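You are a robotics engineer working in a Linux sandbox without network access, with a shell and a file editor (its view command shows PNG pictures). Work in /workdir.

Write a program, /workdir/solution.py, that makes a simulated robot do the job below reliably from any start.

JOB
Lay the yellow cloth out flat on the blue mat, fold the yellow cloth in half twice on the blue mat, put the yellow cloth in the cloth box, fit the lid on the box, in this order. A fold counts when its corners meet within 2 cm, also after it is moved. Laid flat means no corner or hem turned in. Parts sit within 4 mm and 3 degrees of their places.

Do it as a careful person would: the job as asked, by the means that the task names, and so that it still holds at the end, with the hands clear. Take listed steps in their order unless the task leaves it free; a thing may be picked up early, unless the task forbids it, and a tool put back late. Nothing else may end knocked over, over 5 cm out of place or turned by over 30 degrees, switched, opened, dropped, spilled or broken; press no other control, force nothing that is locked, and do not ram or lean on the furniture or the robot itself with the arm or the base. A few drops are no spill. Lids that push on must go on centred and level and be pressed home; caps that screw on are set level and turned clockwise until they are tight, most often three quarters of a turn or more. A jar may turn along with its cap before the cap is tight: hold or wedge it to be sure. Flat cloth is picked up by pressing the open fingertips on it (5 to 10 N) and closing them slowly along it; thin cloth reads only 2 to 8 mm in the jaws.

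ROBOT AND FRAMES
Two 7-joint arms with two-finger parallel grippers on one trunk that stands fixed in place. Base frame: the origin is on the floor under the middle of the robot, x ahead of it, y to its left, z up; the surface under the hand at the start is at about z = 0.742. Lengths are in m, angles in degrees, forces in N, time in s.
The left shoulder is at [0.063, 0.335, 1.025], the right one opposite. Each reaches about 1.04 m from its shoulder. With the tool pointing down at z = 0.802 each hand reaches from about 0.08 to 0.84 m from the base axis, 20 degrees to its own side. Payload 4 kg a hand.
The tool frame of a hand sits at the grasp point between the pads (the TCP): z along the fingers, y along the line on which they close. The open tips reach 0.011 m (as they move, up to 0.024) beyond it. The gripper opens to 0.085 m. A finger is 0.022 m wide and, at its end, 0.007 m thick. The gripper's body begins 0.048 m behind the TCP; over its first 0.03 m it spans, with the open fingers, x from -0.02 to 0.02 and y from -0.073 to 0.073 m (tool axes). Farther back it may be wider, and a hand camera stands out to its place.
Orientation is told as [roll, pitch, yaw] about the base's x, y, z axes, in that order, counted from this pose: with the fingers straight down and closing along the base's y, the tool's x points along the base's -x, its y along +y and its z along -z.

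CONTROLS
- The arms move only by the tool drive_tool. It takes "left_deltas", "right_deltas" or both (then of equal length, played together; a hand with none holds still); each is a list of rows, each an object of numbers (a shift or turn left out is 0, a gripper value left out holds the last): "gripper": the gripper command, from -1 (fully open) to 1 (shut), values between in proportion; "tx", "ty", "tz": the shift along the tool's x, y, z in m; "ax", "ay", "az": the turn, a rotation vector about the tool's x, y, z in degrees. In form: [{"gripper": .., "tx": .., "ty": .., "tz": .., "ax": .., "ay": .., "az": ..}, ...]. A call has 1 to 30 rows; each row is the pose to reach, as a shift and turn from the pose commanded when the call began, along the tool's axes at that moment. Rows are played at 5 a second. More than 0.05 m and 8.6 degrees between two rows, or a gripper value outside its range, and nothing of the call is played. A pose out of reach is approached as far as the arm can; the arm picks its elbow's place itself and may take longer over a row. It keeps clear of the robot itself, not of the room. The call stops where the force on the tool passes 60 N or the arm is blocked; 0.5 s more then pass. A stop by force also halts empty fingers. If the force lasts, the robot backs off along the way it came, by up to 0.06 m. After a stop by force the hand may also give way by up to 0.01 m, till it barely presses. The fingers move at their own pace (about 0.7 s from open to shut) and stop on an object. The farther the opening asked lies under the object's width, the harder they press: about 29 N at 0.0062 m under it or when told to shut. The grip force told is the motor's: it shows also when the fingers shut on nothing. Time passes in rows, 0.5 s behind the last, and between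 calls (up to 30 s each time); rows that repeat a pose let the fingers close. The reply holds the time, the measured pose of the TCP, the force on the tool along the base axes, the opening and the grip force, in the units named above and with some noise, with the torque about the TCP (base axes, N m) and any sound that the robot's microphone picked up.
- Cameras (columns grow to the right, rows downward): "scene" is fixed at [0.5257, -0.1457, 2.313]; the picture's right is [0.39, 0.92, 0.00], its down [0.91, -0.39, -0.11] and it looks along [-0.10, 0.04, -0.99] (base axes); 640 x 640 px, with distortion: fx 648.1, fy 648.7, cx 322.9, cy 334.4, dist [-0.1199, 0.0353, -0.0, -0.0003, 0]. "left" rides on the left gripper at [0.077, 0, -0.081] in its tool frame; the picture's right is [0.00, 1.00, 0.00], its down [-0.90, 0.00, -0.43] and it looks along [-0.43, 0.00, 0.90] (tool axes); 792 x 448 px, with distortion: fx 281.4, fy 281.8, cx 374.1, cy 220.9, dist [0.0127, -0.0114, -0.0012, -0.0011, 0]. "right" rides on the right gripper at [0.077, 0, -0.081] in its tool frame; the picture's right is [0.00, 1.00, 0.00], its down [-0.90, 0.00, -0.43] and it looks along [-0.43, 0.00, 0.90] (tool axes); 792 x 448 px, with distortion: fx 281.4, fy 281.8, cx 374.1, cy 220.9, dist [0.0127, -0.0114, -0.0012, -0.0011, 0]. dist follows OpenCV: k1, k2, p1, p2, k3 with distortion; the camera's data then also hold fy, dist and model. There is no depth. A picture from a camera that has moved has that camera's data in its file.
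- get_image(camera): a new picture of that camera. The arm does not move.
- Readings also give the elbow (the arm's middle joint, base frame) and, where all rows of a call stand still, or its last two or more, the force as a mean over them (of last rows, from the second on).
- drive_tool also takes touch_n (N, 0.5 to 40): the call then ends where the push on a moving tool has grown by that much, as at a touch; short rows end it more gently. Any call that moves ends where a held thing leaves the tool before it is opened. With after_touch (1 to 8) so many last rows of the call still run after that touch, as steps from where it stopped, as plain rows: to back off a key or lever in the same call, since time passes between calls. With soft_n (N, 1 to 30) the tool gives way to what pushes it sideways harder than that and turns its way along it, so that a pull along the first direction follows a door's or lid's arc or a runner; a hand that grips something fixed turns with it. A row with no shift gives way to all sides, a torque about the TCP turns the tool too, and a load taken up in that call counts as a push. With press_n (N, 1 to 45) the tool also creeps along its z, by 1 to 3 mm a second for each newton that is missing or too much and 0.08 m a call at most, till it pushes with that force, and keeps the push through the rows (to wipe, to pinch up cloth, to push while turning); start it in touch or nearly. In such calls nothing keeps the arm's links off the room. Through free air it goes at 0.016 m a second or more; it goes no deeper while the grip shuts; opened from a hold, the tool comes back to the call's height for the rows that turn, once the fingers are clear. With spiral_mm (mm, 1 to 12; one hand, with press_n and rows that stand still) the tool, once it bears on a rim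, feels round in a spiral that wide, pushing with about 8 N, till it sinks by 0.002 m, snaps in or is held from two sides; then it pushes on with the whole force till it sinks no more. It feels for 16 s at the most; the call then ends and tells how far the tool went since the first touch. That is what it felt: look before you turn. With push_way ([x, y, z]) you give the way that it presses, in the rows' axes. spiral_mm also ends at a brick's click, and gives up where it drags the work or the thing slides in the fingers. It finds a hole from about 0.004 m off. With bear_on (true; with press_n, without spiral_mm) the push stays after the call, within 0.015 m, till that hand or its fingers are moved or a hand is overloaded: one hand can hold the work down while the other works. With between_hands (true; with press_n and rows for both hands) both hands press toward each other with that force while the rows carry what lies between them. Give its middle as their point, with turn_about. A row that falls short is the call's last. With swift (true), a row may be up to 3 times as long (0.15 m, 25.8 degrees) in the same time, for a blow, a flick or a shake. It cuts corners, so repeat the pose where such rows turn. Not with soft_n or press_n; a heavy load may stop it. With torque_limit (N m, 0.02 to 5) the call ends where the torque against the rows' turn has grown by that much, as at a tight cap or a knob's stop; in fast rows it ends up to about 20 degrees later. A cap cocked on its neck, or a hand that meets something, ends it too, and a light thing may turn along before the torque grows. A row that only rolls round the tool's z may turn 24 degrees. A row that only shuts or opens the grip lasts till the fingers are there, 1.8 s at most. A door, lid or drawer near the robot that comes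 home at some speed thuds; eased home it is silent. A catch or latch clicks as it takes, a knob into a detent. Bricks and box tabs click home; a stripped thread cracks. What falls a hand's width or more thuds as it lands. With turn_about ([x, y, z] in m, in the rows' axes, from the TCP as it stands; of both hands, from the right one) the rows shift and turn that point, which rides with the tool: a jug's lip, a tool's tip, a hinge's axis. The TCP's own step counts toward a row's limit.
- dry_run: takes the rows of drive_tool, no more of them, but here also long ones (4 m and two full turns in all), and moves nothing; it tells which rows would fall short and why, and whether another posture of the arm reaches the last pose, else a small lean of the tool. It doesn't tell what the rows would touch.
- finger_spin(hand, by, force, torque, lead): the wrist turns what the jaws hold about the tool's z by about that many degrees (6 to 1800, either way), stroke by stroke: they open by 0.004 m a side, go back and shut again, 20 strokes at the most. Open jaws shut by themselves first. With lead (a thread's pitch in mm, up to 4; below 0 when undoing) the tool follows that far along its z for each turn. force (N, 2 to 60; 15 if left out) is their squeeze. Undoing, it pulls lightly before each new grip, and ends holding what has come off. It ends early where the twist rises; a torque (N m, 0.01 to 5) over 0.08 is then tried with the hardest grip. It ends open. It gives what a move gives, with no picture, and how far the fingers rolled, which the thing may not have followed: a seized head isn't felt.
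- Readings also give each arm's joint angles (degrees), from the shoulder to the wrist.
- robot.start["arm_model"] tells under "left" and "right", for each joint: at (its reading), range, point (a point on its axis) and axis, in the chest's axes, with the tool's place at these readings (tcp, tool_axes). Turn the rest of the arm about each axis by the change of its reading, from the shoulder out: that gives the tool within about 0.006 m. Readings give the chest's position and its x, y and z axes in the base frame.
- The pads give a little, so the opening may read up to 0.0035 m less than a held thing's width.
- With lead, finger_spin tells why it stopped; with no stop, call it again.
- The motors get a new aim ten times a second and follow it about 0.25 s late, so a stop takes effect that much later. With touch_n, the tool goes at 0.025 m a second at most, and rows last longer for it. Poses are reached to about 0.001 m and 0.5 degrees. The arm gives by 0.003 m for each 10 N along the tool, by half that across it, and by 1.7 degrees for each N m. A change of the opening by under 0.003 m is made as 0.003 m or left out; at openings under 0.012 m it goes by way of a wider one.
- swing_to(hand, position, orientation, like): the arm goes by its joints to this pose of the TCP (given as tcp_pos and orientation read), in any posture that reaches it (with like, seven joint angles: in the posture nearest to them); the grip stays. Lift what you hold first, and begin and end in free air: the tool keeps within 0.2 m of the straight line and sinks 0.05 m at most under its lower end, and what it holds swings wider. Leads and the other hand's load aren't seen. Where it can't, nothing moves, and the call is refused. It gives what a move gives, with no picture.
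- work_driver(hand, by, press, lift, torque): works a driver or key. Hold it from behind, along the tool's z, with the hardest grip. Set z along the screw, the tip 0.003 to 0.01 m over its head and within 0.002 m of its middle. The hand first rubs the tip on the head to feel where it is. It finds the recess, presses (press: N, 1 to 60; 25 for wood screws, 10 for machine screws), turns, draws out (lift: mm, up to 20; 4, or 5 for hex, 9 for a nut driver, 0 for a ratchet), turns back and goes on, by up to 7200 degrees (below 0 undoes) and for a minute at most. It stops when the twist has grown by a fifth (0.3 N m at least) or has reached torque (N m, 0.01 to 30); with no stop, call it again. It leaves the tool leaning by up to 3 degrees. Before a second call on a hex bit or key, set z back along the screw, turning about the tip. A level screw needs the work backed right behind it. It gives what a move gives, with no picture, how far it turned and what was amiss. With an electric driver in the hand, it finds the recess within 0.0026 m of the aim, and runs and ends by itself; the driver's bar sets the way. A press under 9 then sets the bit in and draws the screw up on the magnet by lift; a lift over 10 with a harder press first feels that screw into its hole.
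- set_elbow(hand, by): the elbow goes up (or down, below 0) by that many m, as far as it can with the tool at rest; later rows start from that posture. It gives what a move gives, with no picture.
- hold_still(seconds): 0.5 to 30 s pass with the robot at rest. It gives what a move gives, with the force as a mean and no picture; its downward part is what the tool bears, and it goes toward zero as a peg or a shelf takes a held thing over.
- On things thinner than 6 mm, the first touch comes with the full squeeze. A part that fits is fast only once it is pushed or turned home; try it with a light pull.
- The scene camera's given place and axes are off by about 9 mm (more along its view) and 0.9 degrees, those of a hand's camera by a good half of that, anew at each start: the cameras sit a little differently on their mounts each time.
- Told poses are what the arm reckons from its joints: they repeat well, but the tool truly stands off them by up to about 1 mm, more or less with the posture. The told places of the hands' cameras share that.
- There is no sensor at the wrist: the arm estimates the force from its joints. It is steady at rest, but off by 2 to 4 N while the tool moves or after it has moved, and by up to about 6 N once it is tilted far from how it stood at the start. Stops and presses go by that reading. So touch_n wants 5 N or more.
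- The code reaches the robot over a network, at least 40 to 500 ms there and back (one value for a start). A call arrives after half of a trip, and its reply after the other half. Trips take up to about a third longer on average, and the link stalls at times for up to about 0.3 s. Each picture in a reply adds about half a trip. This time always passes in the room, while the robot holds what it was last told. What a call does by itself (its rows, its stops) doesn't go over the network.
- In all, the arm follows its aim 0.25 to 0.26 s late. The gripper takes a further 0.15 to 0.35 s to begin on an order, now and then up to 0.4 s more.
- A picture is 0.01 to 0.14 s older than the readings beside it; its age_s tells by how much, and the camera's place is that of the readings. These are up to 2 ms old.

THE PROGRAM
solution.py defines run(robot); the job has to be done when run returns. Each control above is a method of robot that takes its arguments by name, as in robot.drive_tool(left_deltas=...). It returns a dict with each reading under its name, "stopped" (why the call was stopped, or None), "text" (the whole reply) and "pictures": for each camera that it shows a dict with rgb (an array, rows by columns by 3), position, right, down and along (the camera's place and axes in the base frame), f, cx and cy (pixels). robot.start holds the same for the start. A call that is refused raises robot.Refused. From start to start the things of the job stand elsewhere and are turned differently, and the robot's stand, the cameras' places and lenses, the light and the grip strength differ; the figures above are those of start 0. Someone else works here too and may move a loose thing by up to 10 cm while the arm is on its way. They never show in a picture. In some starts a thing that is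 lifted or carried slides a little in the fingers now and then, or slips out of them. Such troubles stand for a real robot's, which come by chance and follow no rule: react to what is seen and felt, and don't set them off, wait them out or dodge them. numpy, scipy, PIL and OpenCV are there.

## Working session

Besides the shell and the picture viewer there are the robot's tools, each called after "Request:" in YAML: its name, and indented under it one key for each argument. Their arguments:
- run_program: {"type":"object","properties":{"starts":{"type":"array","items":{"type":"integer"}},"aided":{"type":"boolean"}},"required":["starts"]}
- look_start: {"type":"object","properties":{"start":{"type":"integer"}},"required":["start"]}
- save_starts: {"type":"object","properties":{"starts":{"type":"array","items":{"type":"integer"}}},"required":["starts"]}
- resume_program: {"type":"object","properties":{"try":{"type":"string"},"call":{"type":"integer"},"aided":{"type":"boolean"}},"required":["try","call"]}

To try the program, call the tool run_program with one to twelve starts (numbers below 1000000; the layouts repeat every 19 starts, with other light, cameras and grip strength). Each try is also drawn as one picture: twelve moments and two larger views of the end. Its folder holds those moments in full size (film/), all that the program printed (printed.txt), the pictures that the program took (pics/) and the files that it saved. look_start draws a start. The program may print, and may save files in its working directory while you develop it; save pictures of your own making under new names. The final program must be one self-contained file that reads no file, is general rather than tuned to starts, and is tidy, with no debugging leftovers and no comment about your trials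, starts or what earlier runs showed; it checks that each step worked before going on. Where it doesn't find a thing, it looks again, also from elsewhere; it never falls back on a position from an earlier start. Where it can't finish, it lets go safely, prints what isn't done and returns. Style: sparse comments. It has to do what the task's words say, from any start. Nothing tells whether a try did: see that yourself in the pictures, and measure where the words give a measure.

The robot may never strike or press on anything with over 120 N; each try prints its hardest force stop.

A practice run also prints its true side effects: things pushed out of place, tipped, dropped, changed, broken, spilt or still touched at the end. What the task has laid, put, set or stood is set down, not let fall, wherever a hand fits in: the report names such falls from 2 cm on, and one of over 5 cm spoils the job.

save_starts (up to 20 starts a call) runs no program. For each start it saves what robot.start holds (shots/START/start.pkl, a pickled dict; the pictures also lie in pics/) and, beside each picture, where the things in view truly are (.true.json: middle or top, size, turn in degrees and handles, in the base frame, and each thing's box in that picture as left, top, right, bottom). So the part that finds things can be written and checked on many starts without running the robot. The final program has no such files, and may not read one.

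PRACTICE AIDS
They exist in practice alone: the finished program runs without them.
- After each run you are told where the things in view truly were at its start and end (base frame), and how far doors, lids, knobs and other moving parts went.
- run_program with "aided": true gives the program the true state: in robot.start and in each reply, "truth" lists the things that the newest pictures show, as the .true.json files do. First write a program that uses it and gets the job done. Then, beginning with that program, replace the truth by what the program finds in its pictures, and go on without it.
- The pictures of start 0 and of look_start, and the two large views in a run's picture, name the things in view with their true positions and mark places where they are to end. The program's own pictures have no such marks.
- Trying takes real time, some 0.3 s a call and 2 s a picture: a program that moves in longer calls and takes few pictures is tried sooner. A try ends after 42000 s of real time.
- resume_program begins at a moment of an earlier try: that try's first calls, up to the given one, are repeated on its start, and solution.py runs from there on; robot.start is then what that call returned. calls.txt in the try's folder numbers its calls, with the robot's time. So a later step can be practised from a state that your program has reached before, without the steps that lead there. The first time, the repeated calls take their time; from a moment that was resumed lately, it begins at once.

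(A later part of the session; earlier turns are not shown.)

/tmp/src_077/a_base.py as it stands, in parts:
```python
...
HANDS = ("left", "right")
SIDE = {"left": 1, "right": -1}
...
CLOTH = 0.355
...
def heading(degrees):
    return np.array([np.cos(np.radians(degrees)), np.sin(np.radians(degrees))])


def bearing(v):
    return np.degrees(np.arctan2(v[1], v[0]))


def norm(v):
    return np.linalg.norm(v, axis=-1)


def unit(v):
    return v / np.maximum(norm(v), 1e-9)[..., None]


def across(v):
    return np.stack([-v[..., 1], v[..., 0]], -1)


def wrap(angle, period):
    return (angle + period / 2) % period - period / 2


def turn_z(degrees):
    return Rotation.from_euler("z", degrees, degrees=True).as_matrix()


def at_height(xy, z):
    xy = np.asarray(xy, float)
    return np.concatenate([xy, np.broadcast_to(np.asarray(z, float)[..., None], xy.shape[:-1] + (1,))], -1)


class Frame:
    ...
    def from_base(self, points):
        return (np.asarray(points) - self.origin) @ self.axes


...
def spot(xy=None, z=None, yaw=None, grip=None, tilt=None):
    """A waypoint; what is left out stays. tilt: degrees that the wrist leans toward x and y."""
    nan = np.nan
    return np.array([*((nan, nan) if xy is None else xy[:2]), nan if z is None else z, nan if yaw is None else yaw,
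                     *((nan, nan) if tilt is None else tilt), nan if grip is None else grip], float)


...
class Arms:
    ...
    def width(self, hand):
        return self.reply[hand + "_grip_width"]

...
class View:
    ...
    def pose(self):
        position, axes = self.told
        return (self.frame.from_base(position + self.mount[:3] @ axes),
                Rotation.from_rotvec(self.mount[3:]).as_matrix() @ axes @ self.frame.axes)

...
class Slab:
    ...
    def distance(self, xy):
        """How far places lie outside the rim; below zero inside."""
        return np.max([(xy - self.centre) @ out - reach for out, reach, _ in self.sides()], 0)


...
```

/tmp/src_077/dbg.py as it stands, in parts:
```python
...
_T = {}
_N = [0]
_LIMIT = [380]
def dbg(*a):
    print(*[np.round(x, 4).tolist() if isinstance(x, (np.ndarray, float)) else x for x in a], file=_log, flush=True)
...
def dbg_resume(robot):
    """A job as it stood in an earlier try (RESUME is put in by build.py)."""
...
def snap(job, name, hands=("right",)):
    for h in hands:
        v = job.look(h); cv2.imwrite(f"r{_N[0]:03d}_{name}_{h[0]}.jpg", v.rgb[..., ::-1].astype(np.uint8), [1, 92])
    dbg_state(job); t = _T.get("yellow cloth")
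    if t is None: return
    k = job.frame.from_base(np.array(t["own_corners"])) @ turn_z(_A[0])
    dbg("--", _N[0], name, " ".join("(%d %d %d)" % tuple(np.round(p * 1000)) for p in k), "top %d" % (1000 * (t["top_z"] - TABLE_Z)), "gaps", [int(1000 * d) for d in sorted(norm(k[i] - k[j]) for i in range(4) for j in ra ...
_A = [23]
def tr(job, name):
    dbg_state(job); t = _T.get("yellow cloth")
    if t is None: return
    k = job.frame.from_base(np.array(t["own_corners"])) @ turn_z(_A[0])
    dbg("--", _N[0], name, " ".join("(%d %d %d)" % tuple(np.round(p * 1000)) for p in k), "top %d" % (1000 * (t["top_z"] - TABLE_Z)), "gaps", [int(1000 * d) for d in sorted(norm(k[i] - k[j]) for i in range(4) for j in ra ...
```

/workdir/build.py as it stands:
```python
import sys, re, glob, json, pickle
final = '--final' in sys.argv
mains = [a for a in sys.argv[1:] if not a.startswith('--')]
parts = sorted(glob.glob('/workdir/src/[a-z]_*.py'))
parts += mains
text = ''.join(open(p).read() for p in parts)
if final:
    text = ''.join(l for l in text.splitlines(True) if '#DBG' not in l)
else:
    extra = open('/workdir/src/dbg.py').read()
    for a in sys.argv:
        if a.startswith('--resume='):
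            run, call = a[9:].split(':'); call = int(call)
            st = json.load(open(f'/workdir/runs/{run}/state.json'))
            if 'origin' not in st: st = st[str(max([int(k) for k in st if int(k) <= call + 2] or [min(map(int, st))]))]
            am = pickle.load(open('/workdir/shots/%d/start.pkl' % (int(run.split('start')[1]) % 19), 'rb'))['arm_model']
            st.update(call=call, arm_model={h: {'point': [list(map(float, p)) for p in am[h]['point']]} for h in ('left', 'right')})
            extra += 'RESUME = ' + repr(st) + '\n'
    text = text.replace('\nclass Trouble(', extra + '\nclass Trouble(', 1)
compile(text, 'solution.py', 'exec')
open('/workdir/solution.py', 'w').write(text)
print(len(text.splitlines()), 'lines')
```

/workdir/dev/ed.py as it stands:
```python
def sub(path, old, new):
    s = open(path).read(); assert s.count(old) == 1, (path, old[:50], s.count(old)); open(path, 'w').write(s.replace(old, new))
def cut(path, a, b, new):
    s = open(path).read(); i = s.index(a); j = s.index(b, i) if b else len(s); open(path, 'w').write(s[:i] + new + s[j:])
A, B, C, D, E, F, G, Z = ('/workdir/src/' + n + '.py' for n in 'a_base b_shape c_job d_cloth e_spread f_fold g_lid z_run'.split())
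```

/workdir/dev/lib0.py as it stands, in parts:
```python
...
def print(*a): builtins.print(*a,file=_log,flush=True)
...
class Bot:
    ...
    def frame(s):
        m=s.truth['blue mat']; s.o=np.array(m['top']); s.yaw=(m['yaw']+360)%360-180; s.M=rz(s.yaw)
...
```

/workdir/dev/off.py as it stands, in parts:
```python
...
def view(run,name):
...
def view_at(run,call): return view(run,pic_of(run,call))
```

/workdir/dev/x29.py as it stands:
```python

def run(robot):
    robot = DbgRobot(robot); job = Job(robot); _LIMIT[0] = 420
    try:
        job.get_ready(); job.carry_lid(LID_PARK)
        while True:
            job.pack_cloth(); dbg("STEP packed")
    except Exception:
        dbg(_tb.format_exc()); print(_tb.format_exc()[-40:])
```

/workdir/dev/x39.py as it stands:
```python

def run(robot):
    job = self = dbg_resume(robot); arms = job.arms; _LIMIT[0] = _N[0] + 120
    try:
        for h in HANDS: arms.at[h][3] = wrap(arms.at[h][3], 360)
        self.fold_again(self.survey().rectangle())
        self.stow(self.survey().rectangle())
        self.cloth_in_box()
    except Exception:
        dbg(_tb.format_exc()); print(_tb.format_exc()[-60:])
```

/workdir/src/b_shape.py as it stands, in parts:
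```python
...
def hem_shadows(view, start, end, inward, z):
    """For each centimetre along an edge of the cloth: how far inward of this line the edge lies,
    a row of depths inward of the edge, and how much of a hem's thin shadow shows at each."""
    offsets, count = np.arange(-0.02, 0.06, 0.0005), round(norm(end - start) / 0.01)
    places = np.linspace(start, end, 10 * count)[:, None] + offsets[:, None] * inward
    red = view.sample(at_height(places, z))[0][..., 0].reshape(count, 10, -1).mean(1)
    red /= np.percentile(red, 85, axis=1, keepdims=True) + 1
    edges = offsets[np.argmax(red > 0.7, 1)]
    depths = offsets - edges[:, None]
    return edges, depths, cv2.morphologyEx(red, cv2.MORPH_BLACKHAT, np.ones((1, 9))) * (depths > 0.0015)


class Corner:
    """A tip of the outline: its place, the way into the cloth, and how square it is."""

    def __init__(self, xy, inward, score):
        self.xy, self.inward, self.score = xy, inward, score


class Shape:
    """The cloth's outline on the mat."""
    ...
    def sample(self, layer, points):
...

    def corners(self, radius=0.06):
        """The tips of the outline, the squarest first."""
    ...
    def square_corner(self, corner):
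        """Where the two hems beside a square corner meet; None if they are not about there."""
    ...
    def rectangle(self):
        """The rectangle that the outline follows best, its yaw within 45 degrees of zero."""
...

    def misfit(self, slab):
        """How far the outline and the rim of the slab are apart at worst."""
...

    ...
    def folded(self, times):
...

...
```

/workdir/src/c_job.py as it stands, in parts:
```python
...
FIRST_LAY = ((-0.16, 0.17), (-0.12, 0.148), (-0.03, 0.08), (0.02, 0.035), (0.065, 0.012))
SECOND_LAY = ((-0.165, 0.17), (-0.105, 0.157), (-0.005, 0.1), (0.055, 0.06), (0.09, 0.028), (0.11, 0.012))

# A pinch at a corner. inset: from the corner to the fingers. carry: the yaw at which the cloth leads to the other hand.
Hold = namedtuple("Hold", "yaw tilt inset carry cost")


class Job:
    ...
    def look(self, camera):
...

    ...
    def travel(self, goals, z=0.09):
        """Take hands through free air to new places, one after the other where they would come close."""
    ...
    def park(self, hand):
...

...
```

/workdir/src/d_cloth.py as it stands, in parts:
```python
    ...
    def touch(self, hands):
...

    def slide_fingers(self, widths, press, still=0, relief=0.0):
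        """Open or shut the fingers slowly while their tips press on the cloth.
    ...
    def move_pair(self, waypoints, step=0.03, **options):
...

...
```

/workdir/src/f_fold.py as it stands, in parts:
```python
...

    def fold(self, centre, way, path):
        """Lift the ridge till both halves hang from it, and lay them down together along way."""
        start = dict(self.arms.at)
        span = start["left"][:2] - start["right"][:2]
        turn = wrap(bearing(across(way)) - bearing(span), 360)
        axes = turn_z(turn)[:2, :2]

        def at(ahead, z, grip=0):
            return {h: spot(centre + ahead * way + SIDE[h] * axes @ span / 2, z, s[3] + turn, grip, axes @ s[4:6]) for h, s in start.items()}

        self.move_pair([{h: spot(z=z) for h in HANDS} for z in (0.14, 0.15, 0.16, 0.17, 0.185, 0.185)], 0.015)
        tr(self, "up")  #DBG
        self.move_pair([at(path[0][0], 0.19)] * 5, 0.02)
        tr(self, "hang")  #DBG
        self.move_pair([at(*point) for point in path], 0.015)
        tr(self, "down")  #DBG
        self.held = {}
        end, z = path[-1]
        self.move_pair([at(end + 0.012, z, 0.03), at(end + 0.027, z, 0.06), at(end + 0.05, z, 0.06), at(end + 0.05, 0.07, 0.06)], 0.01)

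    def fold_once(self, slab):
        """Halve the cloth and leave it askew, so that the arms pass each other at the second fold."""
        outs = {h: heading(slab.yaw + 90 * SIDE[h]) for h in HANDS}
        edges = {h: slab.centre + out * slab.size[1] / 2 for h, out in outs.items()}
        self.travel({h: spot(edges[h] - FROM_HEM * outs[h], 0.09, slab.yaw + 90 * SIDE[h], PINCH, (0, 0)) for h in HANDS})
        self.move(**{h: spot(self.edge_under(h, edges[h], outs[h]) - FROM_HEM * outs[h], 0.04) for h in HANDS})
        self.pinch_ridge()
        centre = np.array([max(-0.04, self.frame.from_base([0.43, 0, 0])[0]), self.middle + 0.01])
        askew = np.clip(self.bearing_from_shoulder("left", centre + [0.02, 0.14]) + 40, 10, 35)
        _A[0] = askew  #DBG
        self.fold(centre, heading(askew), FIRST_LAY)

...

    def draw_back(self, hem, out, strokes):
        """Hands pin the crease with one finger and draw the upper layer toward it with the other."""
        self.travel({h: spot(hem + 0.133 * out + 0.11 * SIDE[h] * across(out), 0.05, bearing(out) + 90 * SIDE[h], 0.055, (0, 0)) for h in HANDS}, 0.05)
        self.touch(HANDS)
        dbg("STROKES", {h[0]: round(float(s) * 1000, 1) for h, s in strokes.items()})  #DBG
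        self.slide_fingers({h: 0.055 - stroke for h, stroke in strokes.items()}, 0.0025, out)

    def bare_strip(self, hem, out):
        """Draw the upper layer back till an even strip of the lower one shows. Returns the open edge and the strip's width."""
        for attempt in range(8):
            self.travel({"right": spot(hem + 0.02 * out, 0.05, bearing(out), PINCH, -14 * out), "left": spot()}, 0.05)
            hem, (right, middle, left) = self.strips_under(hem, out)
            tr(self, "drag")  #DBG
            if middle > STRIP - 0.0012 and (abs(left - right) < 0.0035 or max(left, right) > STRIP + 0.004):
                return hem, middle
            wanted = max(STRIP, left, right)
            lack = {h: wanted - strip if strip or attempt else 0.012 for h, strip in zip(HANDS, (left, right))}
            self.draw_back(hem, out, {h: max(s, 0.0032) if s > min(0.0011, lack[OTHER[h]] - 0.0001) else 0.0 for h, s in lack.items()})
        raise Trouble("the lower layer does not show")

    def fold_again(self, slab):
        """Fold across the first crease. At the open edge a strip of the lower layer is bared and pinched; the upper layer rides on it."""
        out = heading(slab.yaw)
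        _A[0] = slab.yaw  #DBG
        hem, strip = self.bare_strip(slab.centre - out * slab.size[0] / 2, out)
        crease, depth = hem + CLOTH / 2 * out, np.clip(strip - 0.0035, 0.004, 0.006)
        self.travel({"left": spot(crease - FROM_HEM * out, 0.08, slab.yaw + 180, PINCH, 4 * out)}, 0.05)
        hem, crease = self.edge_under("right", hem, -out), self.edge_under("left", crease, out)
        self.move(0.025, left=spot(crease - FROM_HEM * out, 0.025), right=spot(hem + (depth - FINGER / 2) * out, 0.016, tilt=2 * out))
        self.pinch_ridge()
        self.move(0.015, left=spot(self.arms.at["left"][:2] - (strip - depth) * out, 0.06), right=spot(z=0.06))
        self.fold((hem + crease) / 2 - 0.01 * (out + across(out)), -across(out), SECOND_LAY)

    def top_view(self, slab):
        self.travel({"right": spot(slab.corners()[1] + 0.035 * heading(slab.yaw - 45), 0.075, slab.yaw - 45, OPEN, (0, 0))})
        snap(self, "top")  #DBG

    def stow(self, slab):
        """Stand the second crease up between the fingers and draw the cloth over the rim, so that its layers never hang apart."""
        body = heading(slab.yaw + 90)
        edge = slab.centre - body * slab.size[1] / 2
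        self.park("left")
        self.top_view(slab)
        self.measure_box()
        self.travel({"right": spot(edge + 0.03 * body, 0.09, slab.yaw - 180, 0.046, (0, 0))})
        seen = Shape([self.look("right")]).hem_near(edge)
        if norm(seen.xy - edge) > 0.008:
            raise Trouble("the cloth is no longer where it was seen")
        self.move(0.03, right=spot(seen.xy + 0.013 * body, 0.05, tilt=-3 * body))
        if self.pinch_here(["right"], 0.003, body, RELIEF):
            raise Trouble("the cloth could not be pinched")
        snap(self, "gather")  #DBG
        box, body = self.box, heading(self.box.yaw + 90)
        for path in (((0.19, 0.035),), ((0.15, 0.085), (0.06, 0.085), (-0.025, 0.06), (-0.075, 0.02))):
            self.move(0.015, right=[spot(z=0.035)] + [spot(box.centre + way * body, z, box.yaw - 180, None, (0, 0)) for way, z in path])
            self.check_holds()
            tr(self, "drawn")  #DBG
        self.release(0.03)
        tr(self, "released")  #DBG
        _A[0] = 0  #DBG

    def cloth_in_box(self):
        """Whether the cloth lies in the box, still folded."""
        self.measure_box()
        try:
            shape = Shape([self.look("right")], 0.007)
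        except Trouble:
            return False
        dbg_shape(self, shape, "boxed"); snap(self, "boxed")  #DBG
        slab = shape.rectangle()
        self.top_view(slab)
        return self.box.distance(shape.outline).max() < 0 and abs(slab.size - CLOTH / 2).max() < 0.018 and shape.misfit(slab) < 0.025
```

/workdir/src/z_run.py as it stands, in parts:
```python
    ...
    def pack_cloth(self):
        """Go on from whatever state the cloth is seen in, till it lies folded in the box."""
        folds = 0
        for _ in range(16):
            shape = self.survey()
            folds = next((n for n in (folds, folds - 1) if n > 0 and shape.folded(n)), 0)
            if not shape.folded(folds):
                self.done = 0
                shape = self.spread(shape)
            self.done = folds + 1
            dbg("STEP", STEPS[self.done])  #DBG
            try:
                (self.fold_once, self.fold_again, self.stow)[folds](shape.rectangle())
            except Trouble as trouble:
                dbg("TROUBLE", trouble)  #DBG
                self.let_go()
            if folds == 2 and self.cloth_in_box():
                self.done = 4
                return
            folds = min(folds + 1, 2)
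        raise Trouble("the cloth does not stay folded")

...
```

```bash
cd /workdir; grep -v "^    #\|TRUE\|LEAN" runs/080_start10/log.txt | cut -c1-170
```

```text
[126] survey cover 0.514 rect 0.184x0.357 yaw 10 misfit 0.006 corners [([0.091, -0.11], 143, 0.92), ([0.027, 0.24], -122, 0.92), ([-0.083, -0.14], 55, 0.89), ([-0.146, 0.
ST 127 start a -3 b -4 La -107 Lb -103 top 15
ST 134 (0.002, 0.036, 0.006) a 5 b 2 La -107 Lb -102 top 6
ST 141 (0.002, 0.028, 0.005) a 8 b 7 La -107 Lb -102 top 9
ST 148 (0.001, 0.036, 0.005) a 12 b 12 La -107 Lb -102 top 14
ST 155 (0.002, 0.022, 0.005) a 18 b 15 La -107 Lb -102 top 16
ST 162 (0.002, 0.036, 0.005) a 23 b 18 La -107 Lb -100 top 19
ST 169 (0.002, 0.028, 0.005) a 27 b 18 La -107 Lb -91 top 20
```

```bash
cd /workdir && cat > /tmp/e.py <<'EOF'
import sys; sys.path.insert(0,'dev')
from ed import *
cut(F,'    def draw_back(','    def bare_strip(','''    def draw_back(self, hem, out, strokes):
        """Hands pin the crease with one finger and draw the upper layer toward it with the other.

        Between fingers so close together the lower layer does not buckle along."""
        self.travel({h: spot(hem + 0.1435 * out + 0.118 * SIDE[h] * across(out), 0.05, bearing(out) + 90 * SIDE[h], 0.034, (0, 0)) for h in HANDS}, 0.05)
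        self.touch(HANDS)
        dbg("STROKES", {h[0]: round(float(s) * 1000, 1) for h, s in strokes.items()})  #DBG
        self.slide_fingers({h: 0.034 - stroke for h, stroke in strokes.items()}, 0.002, out)

''')
sub(F,'strip if strip or attempt else 0.012','strip if strip or attempt else 0.01')
EOF
python3 /tmp/e.py; python3 build.py dev/x39.py --resume=064_start10:123
```

```text
1591 lines
```

Request:
resume_program:
  try: "064_start10"
  call: 123
  aided: true

```text
start 10: the program ran to its end; ended at 351 s after 63 calls; force stops 0; side effects: none; picture: runs/081_start10/film.png
truly, at the start (base frame, m): yellow cloth middle [0.454, 0.008, 0.759], its own corners [[0.424, 0.048, 0.742], [0.358, -0.033, 0.751], [0.498, -0.059, 0.747], [0.517, 0.138, 0.746]], 31% lying open; blue mat top [0.461, -0.048, 0.742], turned -176.0 degrees; cloth box top [0.436, -0.394, 0.746], turned -86.0 degrees; box lid middle [0.404, 0.31, 0.761], turned -125.0 degrees; cloth box middle [0.436, -0.394, 0.764], turned -86.0 degrees
truly, at the end (base frame, m): yellow cloth middle [0.43, -0.398, 0.75], its own corners [[0.324, -0.332, 0.749], [0.335, -0.334, 0.748], [0.336, -0.33, 0.747], [0.328, -0.338, 0.75]], 25% lying open; blue mat top [0.461, -0.048, 0.742], turned -176.0 degrees; cloth box top [0.436, -0.394, 0.746], turned -86.0 degrees; box lid middle [0.354, 0.377, 0.761], turned -86.0 degrees; cloth box middle [0.436, -0.394, 0.764], turned -86.0 degrees; flanged steel tube middle [0.384, 0.6, 0.77], turned -86.0 degrees; short steel stub middle [0.304, 0.59, 0.758], turned -86.0 degrees; small copper blank middle [0.488, 0.588, 0.77], turned 4.0 degrees; flanged steel tube middle [0.309, 0.665, 0.77], turned -86.0 degrees; small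 copper blank middle [0.486, 0.632, 0.77], turned 4.0 degrees; bronze bellows middle [0.389, 0.675, 0.777], turned -86.0 degrees; large steel blank middle [0.483, 0.676, 0.777], turned 4.0 degrees
```

```bash
cd /workdir; grep -v "^    #\|TRUE\|LEAN" runs/081_start10/log.txt | cut -c1-170
```

```text
[126] survey cover 0.514 rect 0.184x0.357 yaw 10 misfit 0.006 corners [([0.091, -0.11], 143, 0.92), ([0.027, 0.24], -122, 0.92), ([-0.083, -0.14], 55, 0.89), ([-0.146, 0.
STRIP [5, 3, 5] [0.0, 0.0, 0.0] ..............................
-- 128 drag (-103 234 1) (-107 -124 1) (-110 -122 3) (-107 234 2) top 15 gaps [3, 4]
STROKES {'l': 10.0, 'r': 10.0}
STRIP [3, 4, 8] [6.8, 3.8, 0.0] 9887776665555444.33.....2..222
-- 135 drag (-103 234 1) (-107 -124 1) (-100 -122 4) (-100 233 3) top 11 gaps [3, 8]
STROKES {'l': 8.0, 'r': 3.2}
STRIP [0, 0, 4] [10.0, 8.0, 7.5] bbbaaaaaaa99998788877888788888
-- 142 drag (-103 234 1) (-107 -124 1) (-96 -122 3) (-94 233 3) top 13 gaps [9, 10]
edge right [0.0006, 0.1769, -0.183]
edge left [-0.0037, 0.182, -0.1807]
SHUT l:1.6/36 r:1.6/37
GRIP 0 l:1.6/36 r:1.6/37
-- 152 pinch (-102 220 1) (-110 -106 1) (-100 -106 3) (-93 221 3) top 34 gaps [9, 10]
-- 154 up (-101 50 19) (-102 49 22) (-94 43 23) (-95 76 23) top 202 gaps [28, 33]
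-- 155 hang (-98 207 24) (-100 207 26) (-93 196 28) (-94 237 29) top 206 gaps [30, 40]
-- 156 down (-104 99 3) (-95 89 2) (-95 86 1) (-98 99 5) top 30 gaps [13, 16]
[161] survey cover 0.256 rect 0.183x0.182 yaw 9 misfit 0.011 corners [([-0.118, 0.072], -32, 0.9), ([0.056, 0.104], -122, 0.76), ([-0.077, -0.098], 61, 0.57), ([0.083, -0
-- 164 top (-103 95 3) (-95 84 2) (-94 82 1) (-98 95 5) top 21 gaps [2, 5, 11, 13, 13, 15]
measure box [-0.0459, -0.3458] -0.0568 [0.2501, 0.2501]
SHUT r:2.9/12
GRIP 0 r:2.9/12
-- 174 gather (-105 91 3) (-95 82 2) (-94 81 1) (-104 83 4) top 38 gaps [1, 8, 9, 10, 13, 14]
-- 175 drawn (-137 12 3) (-128 2 1) (-127 3 1) (-138 4 3) top 57 gaps [13, 13]
-- 176 drawn (-200 -251 7) (-189 -255 6) (-187 -251 5) (-196 -257 8) top 42 gaps [11, 12]
-- 180 released (-201 -244 7) (-191 -248 6) (-189 -245 5) (-198 -250 8) top 30 gaps [11, 12]
measure box [-0.0456, -0.3458] -0.1183 [0.2501, 0.2501]
[183] boxed cover 0.251 rect 0.187x0.180 yaw 8 misfit 0.020 corners [([-0.115, -0.452], 61, 0.88), ([0.035, -0.26], -140, 0.79), ([0.027, -0.432], 117, 0.48), ([-0.152, -
-- 184 boxed (-154 -276 7) (-143 -279 6) (-141 -275 5) (-150 -282 8) top 30 gaps [4, 7, 8, 11, 11, 12]
-- 186 top (-154 -276 7) (-143 -279 6) (-141 -275 5) (-150 -282 8) top 30 gaps [4, 7, 8, 11, 11, 12]
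```

```bash
cd /workdir && cat > dev/tops.py <<'EOF'
import sys; sys.path.insert(0,'/workdir/dev')
from off import *
P=lambda l:np.array([[int(x) for x in m.split()] for m in re.findall(r'\((-?\d+ -?\d+ -?\d+)\)',l)])
T=[]
for d in sorted(sum((glob.glob(f'/workdir/runs/{r}_*') for r in sys.argv[1:]),[])):
    run=os.path.basename(d); log=open(d+'/log.txt').read()
    for m in re.finditer(r'^-- (\d+) top (.*)',log,re.M):
        n=int(m[1]); k=P(m[2]); v=view_at(run,n); sh=Shape([v],0.005); eye,ax=v.pose()
        inw=-across(unit(ax[0,:2]))
        c=Corner(sh.outline[np.argmin(sh.outline@inw)],inw,1); c=sh.square_corner(c) or c
        G=max(norm(a-b) for a in k for b in k); txt=[]; S=[]
        for s in (-1,1):
            along,inn=heading(bearing(inw)+45*s),heading(bearing(inw)-45*s)
            e,dep,sha=hem_shadows(v,c.xy+0.01*along,c.xy+0.11*along,inn,0.005)
            st=(dep*(sha>0.035)*(dep<0.045)).max(1); S.append(np.median(st[1:8]))
            txt.append(' '.join('%2d'%round(x*1000) if x else ' .' for x in st)+' e%3d s%2d'%(1000*np.median(e),100*np.median(sha.max(1))))
        print('%2s %3d G%2d S%2d'%(run[9:],n,G,1000*np.hypot(*S)),' | '.join(txt))
EOF
python3 dev/tops.py 064 081
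```

```text
10 161 G15 S 0  .  .  .  .  .  .  5  .  2  5 e  1 s 1 |  .  .  .  .  .  .  .  .  .  . e  1 s 2
10 183 G 9 S30 22 21 23 22 23 24 23 24 24 23 e-20 s11 | 20 20 20 20 20 21 20 19 19 19 e-20 s11
11 285 G17 S 8  .  9  8  9  9  8  7  7  6  6 e  1 s 8 |  .  .  .  .  .  .  .  .  .  . e  1 s 1
11 308 G10 S33 20 21 21 28 28 29 28 27 26 27 e-20 s18 | 20 20 20 20 20 20 20 20 19 20 e-20 s15
12 185 G12 S 8  8  9  9  9  9  9  8  8  7  7 e  1 s 7 |  .  .  .  .  .  .  .  .  .  . e  1 s 1
12 207 G 7 S30 21 22 20 20 20 20 20 22 20 22 e-20 s 8 | 22 22 23 22 22 24 24 24 24 24 e-20 s13
15 159 G13 S 9 10 10  .  9  9 10  9  9  .  . e  1 s 4 |  .  .  .  .  .  .  .  .  .  . e  1 s 2
15 183 G18 S40 21 21 21 21 20 26 26 27 27 27 e-20 s 9 | 37 36 36 35 35 34 34 34 34 32 e-20 s17
15 321 G18 S 0  .  .  . 21  .  .  .  .  .  4 e  1 s 2 |  .  .  .  .  .  .  .  .  .  . e  1 s 2
15 344 G49 S30 44 44 42  7  .  . 26 27 29 32 e-20 s 5 |  . 16 16 16 17 45 44 42 40 39 e-14 s17
16 187 G18 S15 19  . 18 17  .  . 16 15 15 14 e  1 s 5 |  .  .  .  .  .  .  .  .  .  . e  1 s 1
16 209 G16 S43 33 32 22 33 33 22 22 32 32 32 e-20 s14 | 30 30 29 29 28 29 30 30 30 29 e-20 s16
16 343 G25 S17  .  7 20 19 18 18 17 15 13 12 e  3 s12 |  .  3  .  5  4  4  3  4  3  . e  1 s 6
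16 365 G26 S57 25 31 31  6 42 42 41 40 40 39 e-20 s14 | 22 38 40 41 42 41 41 42 43 44 e-20 s12
 3 195 G19 S16 17 17 17 17 16 16 14  .  .  . e  1 s 7 |  .  .  .  .  .  .  .  .  .  . e  1 s 1
 3 217 G33 S35 21 21 21 21 21 21 21 45 43 42 e-20 s17 | 21 21 21 28 29 29 31 32 33 34 e-20 s19
 4 156 G24 S18 23 22  6 19 19 18 18 18 18 17 e  0 s11 |  .  .  .  .  .  .  .  .  .  . e  1 s 1
 4 178 G38 S44 26 25 18 18 19 21 22 23 25 26 e-20 s13 | 22 21 20 20 45 44 42 40 37 36 e-20 s19
 5 159 G25 S 9  9  9  9  9 11 11  9 10  9  . e -1 s 7 | 12 11 10  9  .  .  .  .  .  . e  1 s 1
 5 181 G27 S38 24 28 21 22  . 27 28 27 27 27 e-20 s 8 | 41 40 40 35 28 27 26 21 21 21 e-20 s15
 6 137 G30 S18  6 22 20 18 18 17 16 15  4  . e  0 s 7 |  .  .  .  .  .  .  .  .  .  . e  3 s 1
 6 159 G26 S53 22 22 38 37  . 21 33 32 32 30 e-20 s 9 | 40 43 43 44 43 42 43 44 45 45 e-19 s17
 6 287 G17 S10 12 12 12 13 11  9  9  9  9  9 e  1 s10 |  .  .  .  .  .  .  .  .  .  . e  1 s 2
 6 309 G 9 S35 29 21 30 30 30 29 28 28 27 27 e-20 s20 | 21 23 21 34 21 21 21 21 21 21 e-20 s19
 7 172 G23 S 0  .  .  .  6  .  .  6  .  .  . e  0 s 1 |  6  6  5  4  .  .  .  .  .  . e  1 s 2
 7 194 G17 S40 22 21 21 20 20 20 20  . 19 19 e-20 s10 | 38 37 36 36 36 36 35 35 34 32 e-20 s15
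 7 338 G22 S 0  .  .  .  .  6  6  .  .  .  . e  0 s 2 |  .  .  .  .  .  .  .  .  .  . e  1 s 1
 7 361 G 7 S29 21 21 21 21 22 22 22 22 22 22 e-20 s11 | 21 21 22 21 20 21 21 20 20 20 e-20 s15
10 164 G15 S 0  4  5  5  .  .  .  .  .  .  . e  2 s 2 |  .  .  .  .  .  .  .  .  .  . e  1 s 1
10 186 G13 S33 16 16  8 19 21 21  5 21 22 25 e-20 s13 | 28 28 28 28 28 28 27 26 20 21 e-20 s14
```

```bash
cd /workdir && cat > /tmp/e.py <<'EOF'
import sys; sys.path.insert(0,'dev')
from ed import *
cut(B,'    red = view.sample(at_height(places, z))','class Corner','''    rgb = view.sample(at_height(places, z))[0].reshape(count, 10, -1, 3).mean(1)
    yellow = rgb[..., 0] - rgb[..., 2]
    edges = offsets[np.argmax(yellow > 0.6 * np.percentile(yellow, 75, axis=1, keepdims=True), 1)]
    depths, red = offsets - edges[:, None], rgb[..., 0] / (np.median(rgb[:, -40:, :1], 1) + 1)
    return edges, depths, cv2.morphologyEx(red, cv2.MORPH_BLACKHAT, np.ones((1, 9))) * (depths > 0.0015)


''')
EOF
python3 /tmp/e.py; python3 dev/tops.py 064 081; cat > dev/strips.py <<'EOF'
import sys; sys.path.insert(0,'/workdir/dev')
from off import *
P=lambda l:np.array([[int(x) for x in m.split()] for m in re.findall(r'\((-?\d+ -?\d+ -?\d+)\)',l)])
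for d in sorted(sum((glob.glob(f'/workdir/runs/{r}_*') for r in sys.argv[1:]),[])):
    run=os.path.basename(d); log=open(d+'/log.txt').read()
    for m in re.finditer(r'^-- (\d+) drag (.*)',log,re.M):
        n=int(m[1]); k=P(m[2]); v=view_at(run,n); sh=Shape([v]); eye,ax=v.pose()
        out=-across(unit(ax[0,:2]))
        p=(sh.outline-eye[:2])@np.array([out,across(out)]).T; xy=eye[:2]+out*p[abs(p[:,1])<0.02,0].min()
        e,dep,sha=hem_shadows(v,xy-0.15*across(out),xy+0.15*across(out),out,0.001); sha=sha*(dep<0.0225)
        strips=dep[np.arange(30),sha.argmax(1)]*(sha.max(1)>0.04)
        if strips.any(): print(run[9:],n,np.round(np.median(strips.reshape(3,-1),1)*1000,1),''.join('%x'%min(15,round(s*1000)) if s else '.' for s in strips),int(100*np.median(sha.max(1))))
EOF
python3 dev/strips.py 081 064 | head -16
```

```text
10 161 G15 S 0  .  .  .  .  .  .  5  .  2  4 e  1 s 2 |  .  .  .  .  .  .  .  .  .  . e  2 s 2
10 183 G 9 S 1  .  .  2  .  2  2  2  2  2  2 e  1 s 4 |  .  .  .  .  .  .  .  .  .  . e  1 s 1
11 285 G17 S 8  .  9  8  8  8  8  7  6  6  6 e  2 s 8 |  .  .  .  .  .  .  .  .  .  . e  1 s 1
11 308 G10 S 6  .  .  .  7  7  7  6  5  5  5 e  1 s 7 |  .  .  .  .  .  .  .  .  .  . e  0 s 1
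12 185 G12 S 8  8  9  8  9  9  9  8  8  7  7 e  1 s 8 |  .  .  .  .  .  .  .  .  .  . e  1 s 1
12 207 G 7 S 1  .  .  .  .  .  .  .  2  .  3 e  0 s 1 |  .  2  2  .  .  3  3  2  2  2 e  1 s 8
15 159 G13 S 9 10 10  .  9  9 10  9  9  8  . e  1 s 5 |  .  .  .  .  .  .  .  .  .  . e  1 s 2
15 183 G18 S12  .  .  .  .  .  6  6  7  7  7 e  0 s 3 | 15 15 14 13 13 12 12 12 12 11 e  1 s11
15 321 G18 S 0  .  .  . 21  .  .  .  .  .  3 e  1 s 2 |  .  .  .  .  .  .  .  .  .  . e  1 s 2
15 344 G49 S27  .  .  .  .  .  .  .  .  .  . e  8 s 2 |  . 25 34 31 30 28 25 22 21 19 e  3 s 6
16 187 G18 S15 18  . 18 17  .  . 15 15 14 13 e  2 s 5 |  .  .  .  .  .  .  .  .  .  . e  1 s 1
16 209 G16 S12 11 11  . 11 11  .  . 11 10 11 e  2 s 8 |  8  8  7  6  6  6  8  8  8  7 e  2 s11
16 343 G25 S17  .  6 19 19 18 17 16 15 14 12 e  4 s13 |  .  3  .  5  4  3  3  4  4  3 e  1 s 6
16 365 G26 S25  . 13 11  . 21 20 18 17 16 16 e  2 s12 |  . 17 19 20 20 19 20 20 20 21 e  1 s12
 3 195 G19 S15 17 17 17 16 16 15 14  .  .  . e  2 s 7 |  .  .  .  .  .  .  .  .  .  . e  1 s 1
 3 217 G33 S29 33 31 31 29 29 30 27 24 22 20 e  1 s 7 |  .  .  .  7  8  8  9 11 12 12 e  1 s 7
 4 156 G24 S17 23 21  5 18 18 18 18 18 18 16 e  0 s12 |  .  .  .  .  .  .  .  .  .  . e  1 s 1
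 4 178 G38 S23  3  2  .  .  .  .  .  .  3  4 e  1 s 2 |  . 27 27 27 24 22 21 18 15 15 e  1 s 7
 5 159 G25 S 9  9  9  9  9 10 10  9 10  9  . e  0 s 7 | 12 10 10  9  .  .  .  .  .  . e  1 s 1
 5 181 G27 S 8 44  7  .  2  .  6  7  6  6  5 e  1 s 5 | 19 19 19 14  6  5  5  .  .  . e  1 s 9
 6 137 G30 S17  6 22 20 18 18 17 16 15  4  . e  1 s 7 |  .  .  .  .  .  .  .  .  .  . e  2 s 2
 6 159 G26 S25  . 42 17 17  4  . 12 12 11 10 e  0 s 4 | 19 23 24 24 23 22 23 23 23 23 e  1 s15
 6 287 G17 S10 12 12 12 12 11  9  9  9  9  9 e  1 s11 |  .  .  . 12  .  .  .  .  .  . e  1 s 2
 6 309 G 9 S 7  8  .  9  9  8  7  6  7  6  6 e  1 s 6 |  .  2  . 13  .  .  .  .  .  . e  1 s 2
 7 172 G23 S 0  .  .  .  5  .  .  5  .  .  . e  1 s 1 |  6  6  5  4  .  .  .  .  .  . e  2 s 2
 7 194 G17 S12  .  .  .  .  .  .  .  .  .  . e  0 s 1 | 17 16 14 13 13 13 12 12 12  9 e  2 s10
 7 338 G22 S 0  .  .  .  .  6  6  .  .  .  . e  1 s 2 |  .  .  .  .  .  .  .  .  .  . e  1 s 1
 7 361 G 7 S 0  .  .  .  .  .  .  .  .  .  . e  1 s 1 |  .  .  .  .  .  .  .  .  .  . e  1 s 1
10 164 G15 S 0  4  5  5  .  .  .  .  .  .  . e  2 s 2 |  .  .  .  .  .  .  .  .  .  . e  0 s 1
10 186 G13 S 6  .  .  .  .  .  .  .  .  .  . e  1 s 2 |  7  7  6  6  7  7  6  5  .  . e  1 s13
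10 132 [2.3 0.  0. ] 44.33322222.2................2 1
10 139 [12.5  8.   3.5] fffdddccaaa999987665554443..34 18
11 258 [ 2.5  6.3 11.5] 54.33333333556679aa9aaabbcefed 16
11 264 [ 3.5  7.5 11.5] 5434444444676678aaaa9abbbcefdd 16
12 159 [ 1.8  5.8 12.5] .22..234555566..8899aacddcddde 15
12 165 [ 2.3  9.5 13.3] ..222345666678aaaaaaccdeeddeee 13
15 138 [12.5 12.3 13. ] ddeddddcdeedcccccddddddddeeecc 15
15 294 [4.5 3.  3. ] 77555543444344.343.33443334433 13
15 301 [11.  10.5  9.8] ddccbbbaabbbbbbbbaa9aaaa99abab 17
16 160 [0.  0.  2.3] 22.2.........2.....22224.33.33 2
16 167 [ 5.   9.5 16. ] 5544555567889aaabbccdeefffffff 17
16 316 [3.3 5.  7.3] 233..468997566555..5557ba89976 11
16 323 [10.  11.8 16. ] 7799abcdeecccccbbcccddefffffff 16
17 250 [8.8 6.  3. ] cdb999a88877777654443333..66.. 21
17 256 [9.8 9.3 5.3] ccb9aaaa9a99abaa9a9777755674.. 17
17 370 [0.  0.  3.5] ...........9......2.2234443598 1
```

```bash
cd /workdir && cat > /tmp/e.py <<'EOF'
import sys; sys.path.insert(0,'dev')
from ed import *
cut(F,'    def top_view(','    def stow(','''    def layers_meet(self, slab):
        """Whether the hems that show at the open corner of the folded cloth lie close together."""
        corner = slab.corners()[1]
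        self.park("left")
        self.travel({"right": spot(corner + 0.012 * heading(slab.yaw - 45), 0.07, slab.yaw - 45, 0.015, (0, 0))})
        view, steps = self.look("right"), []
        for along, inward in permutations([heading(slab.yaw), heading(slab.yaw - 90)]):
            _, depths, shadow = hem_shadows(view, corner + 0.01 * along, corner + 0.11 * along, inward, 0.005)
            steps.append(np.sort((depths * (shadow > 0.035) * (depths < 0.045)).max(1))[-3])
        tr(self, "top"); dbg("STAGGER", np.round(np.array(steps) * 1000))  #DBG
        return norm(steps) < 0.0165

''')
sub(F,'''        self.park("left")
        self.top_view(slab)
''','')
cut(F,'        self.top_view(slab)\n',None,'''        return (self.box.distance(shape.outline).max() < 0 and abs(slab.size - CLOTH / 2).max() < 0.018 and shape.misfit(slab) < 0.027
                and self.layers_meet(slab))
''')
sub(F,'; snap(self, "boxed")','')
sub(Z,'''            if not shape.folded(folds):
                self.done = 0
''','''            if not shape.folded(folds) or folds == 2 and not self.layers_meet(shape.rectangle()):
                self.done = folds = 0
''')
EOF
python3 /tmp/e.py; cat > dev/x42.py <<'EOF'

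VARIANTS = {
 "A": (((-0.165, 0.17, 0), (-0.105, 0.157, 0), (-0.005, 0.1, 0), (0.055, 0.06, 0), (0.09, 0.028, 0), (0.11, 0.012, 0)), 0.015),
 "B": (((-0.165, 0.17, 0), (-0.105, 0.157, 0), (-0.015, 0.1, 0), (0.035, 0.055, 0), (0.07, 0.022, 0), (0.11, 0.012, 0)), 0.015),
 "C": (((-0.165, 0.17, 0), (-0.105, 0.157, 10), (-0.015, 0.1, 25), (0.035, 0.055, 35), (0.07, 0.022, 40), (0.11, 0.012, 40)), 0.015),
 "F": (((-0.16, 0.172, 0), (-0.1, 0.158, 0), (0.0, 0.095, 0), (0.07, 0.04, 0), (0.11, 0.012, 0)), 0.045)}
def run(robot):
    job = self = dbg_resume(robot); arms = job.arms; _LIMIT[0] = _N[0] + 150; _A[0] = 10
    def st(name):
        self.look("right"); k = job.frame.from_base(np.array(_T["yellow cloth"]["own_corners"])) @ turn_z(_A[0]) * 1000
        dbg("ST", _N[0], name, "Ua La Ub", *["(%d %d %d)" % tuple(np.round(k[i] - k[0])) for i in (2, 1, 3)], "Lb", np.round(k[0]), "G%d" % max(norm(a - b) for a in k for b in k), arms.width("right"))
    try:
        for h in HANDS: arms.at[h][3] = wrap(arms.at[h][3] - 90, 360) + 90
        start = dict(arms.at); span = start["left"][:2] - start["right"][:2]; way = -heading(100)
        def at(ahead, z, lean): return {h: spot(s[:2] + (ahead + 0.165) * way, z, s[3], 0, s[4:6] + lean * way) for h, s in start.items()}
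        for name in ORDER:
            path, step = VARIANTS[name]
            self.move_pair([at(*p) for p in path], step); st(name)
            self.move_pair([at(0, 0.11, 0), at(-0.1, 0.19, 0)] + [at(-0.165, 0.19, 0)] * 5, 0.02); st("hang")
    except Exception:
        dbg(_tb.format_exc()); print(_tb.format_exc()[-60:])
ORDER = "FABCF"
EOF
python3 build.py dev/x42.py --resume=081_start10:155
```

```text
1609 lines
```

Request:
resume_program:
  try: "081_start10"
  call: 155
  aided: true

```text
start 10: the program ran to its end; ended at 337 s after 20 calls; force stops 0; side effects: viewport cloth is still touched; picture: runs/082_start10/film.png
truly, at the start (base frame, m): yellow cloth middle [0.454, 0.008, 0.759], its own corners [[0.424, 0.048, 0.742], [0.358, -0.033, 0.751], [0.498, -0.059, 0.747], [0.517, 0.138, 0.746]], 31% lying open; blue mat top [0.461, -0.048, 0.742], turned -176.0 degrees; cloth box top [0.436, -0.394, 0.746], turned -86.0 degrees; box lid middle [0.404, 0.31, 0.761], turned -125.0 degrees; cloth box middle [0.436, -0.394, 0.764], turned -86.0 degrees
truly, at the end (base frame, m): yellow cloth middle [0.395, 0.155, 0.855], its own corners [[0.309, 0.144, 0.768], [0.312, 0.143, 0.77], [0.317, 0.127, 0.769], [0.317, 0.154, 0.772]], 7% lying open; blue mat top [0.461, -0.048, 0.742], turned -176.0 degrees; cloth box top [0.436, -0.394, 0.746], turned -86.0 degrees; box lid middle [0.354, 0.377, 0.761], turned -86.0 degrees
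```

```bash
cd /workdir; grep -v "^    #\|TRUE\|LEAN" runs/082_start10/log.txt | cut -c1-170
```

```text
ST 157 F Ua La Ub (9 -13 -2) (5 -10 -1) (6 1 2) Lb [-106.0, 99.0, 3.0] G15 0.0016
ST 159 hang Ua La Ub (2 -22 3) (0 -5 5) (7 7 4) Lb [-102.0, 222.0, 25.0] G29 0.0016
ST 161 A Ua La Ub (6 -12 -2) (4 -10 -1) (6 0 2) Lb [-107.0, 97.0, 3.0] G13 0.0016
ST 163 hang Ua La Ub (5 -18 3) (4 -2 4) (10 8 4) Lb [-104.0, 219.0, 25.0] G26 0.0016
ST 165 B Ua La Ub (9 -11 -2) (8 -9 -1) (7 -1 2) Lb [-108.0, 97.0, 3.0] G14 0.0016
ST 167 hang Ua La Ub (5 -19 3) (4 -3 4) (10 7 5) Lb [-103.0, 220.0, 25.0] G26 0.0016
ST 169 C Ua La Ub (6 -4 -2) (7 -1 -1) (7 -2 1) Lb [-106.0, 99.0, 4.0] G7 0.0013
ST 171 hang Ua La Ub (5 -19 1) (3 -3 3) (11 7 4) Lb [-104.0, 222.0, 26.0] G26 0.0013
ST 173 F Ua La Ub (11 -6 -2) (10 -2 -1) (8 0 2) Lb [-106.0, 99.0, 3.0] G12 0.0013
ST 175 hang Ua La Ub (5 -19 1) (4 -2 2) (10 9 4) Lb [-102.0, 224.0, 26.0] G28 0.0013
```

```bash
cd /workdir && cat > /tmp/e.py <<'EOF'
import sys; sys.path.insert(0,'dev')
from ed import *
cut(C,'SECOND_LAY =','\n\n# A pinch','SECOND_LAY = ((-0.165, 0.17), (-0.105, 0.157), (-0.015, 0.1), (0.04, 0.055), (0.075, 0.024), (0.11, 0.012))')
cut(F,'    def fold(self','    def fold_once','''    def fold(self, centre, way, path, lean=0):
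        """Lift the ridge till both halves hang from it, and lay them down together along way, the right hand leaning ahead."""
        start = dict(self.arms.at)
        span = start["left"][:2] - start["right"][:2]
        turn = wrap(bearing(across(way)) - bearing(span), 360)
        axes, (end, low) = turn_z(turn)[:2, :2], path[-1]

        def at(ahead, z, grip=0):
            leans = {"left": 0, "right": lean * way * np.interp(ahead - end, (-0.2, -0.035, 0.008, 0.027), (0, 1, 1, 0))}
            return {h: spot(centre + ahead * way + SIDE[h] * axes @ span / 2, z, s[3] + turn, grip, axes @ s[4:6] + leans[h])
                    for h, s in start.items()}

        self.move_pair([{h: spot(z=z) for h in HANDS} for z in (0.14, 0.15, 0.16, 0.17, 0.185, 0.185)], 0.015)
        tr(self, "up")  #DBG
        self.move_pair([at(path[0][0], 0.19)] * 5, 0.02)
        tr(self, "hang")  #DBG
        self.move_pair([at(*point) for point in path], 0.015)
        tr(self, "down")  #DBG
        self.held = {}
        self.move_pair([at(end + 0.012, low + lean / 8000, 0.03), at(end + 0.027, low, 0.06), at(end + 0.05, low, 0.06), at(end + 0.05, 0.07, 0.06)], 0.01)

''')
sub(F,'-across(out), SECOND_LAY)','-across(out), SECOND_LAY, self.lean)')
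sub(F,'        _A[0] = slab.yaw  #DBG\n','        _A[0] = slab.yaw; self.lean = 40 - getattr(self, "lean", 40 * (_N[0] % 2)); dbg("GRIP 9 lean", self.lean)  #DBG\n')
EOF
python3 /tmp/e.py; sed -i 's/_LIMIT\[0\] = 420/_LIMIT[0] = 400/' dev/x29.py; python3 build.py dev/x29.py; python3 dev/mock.py | tail -3
```

```text
1596 lines
f2 trouble the lower layer does not show 49
stow ok 15
w ok 7
```

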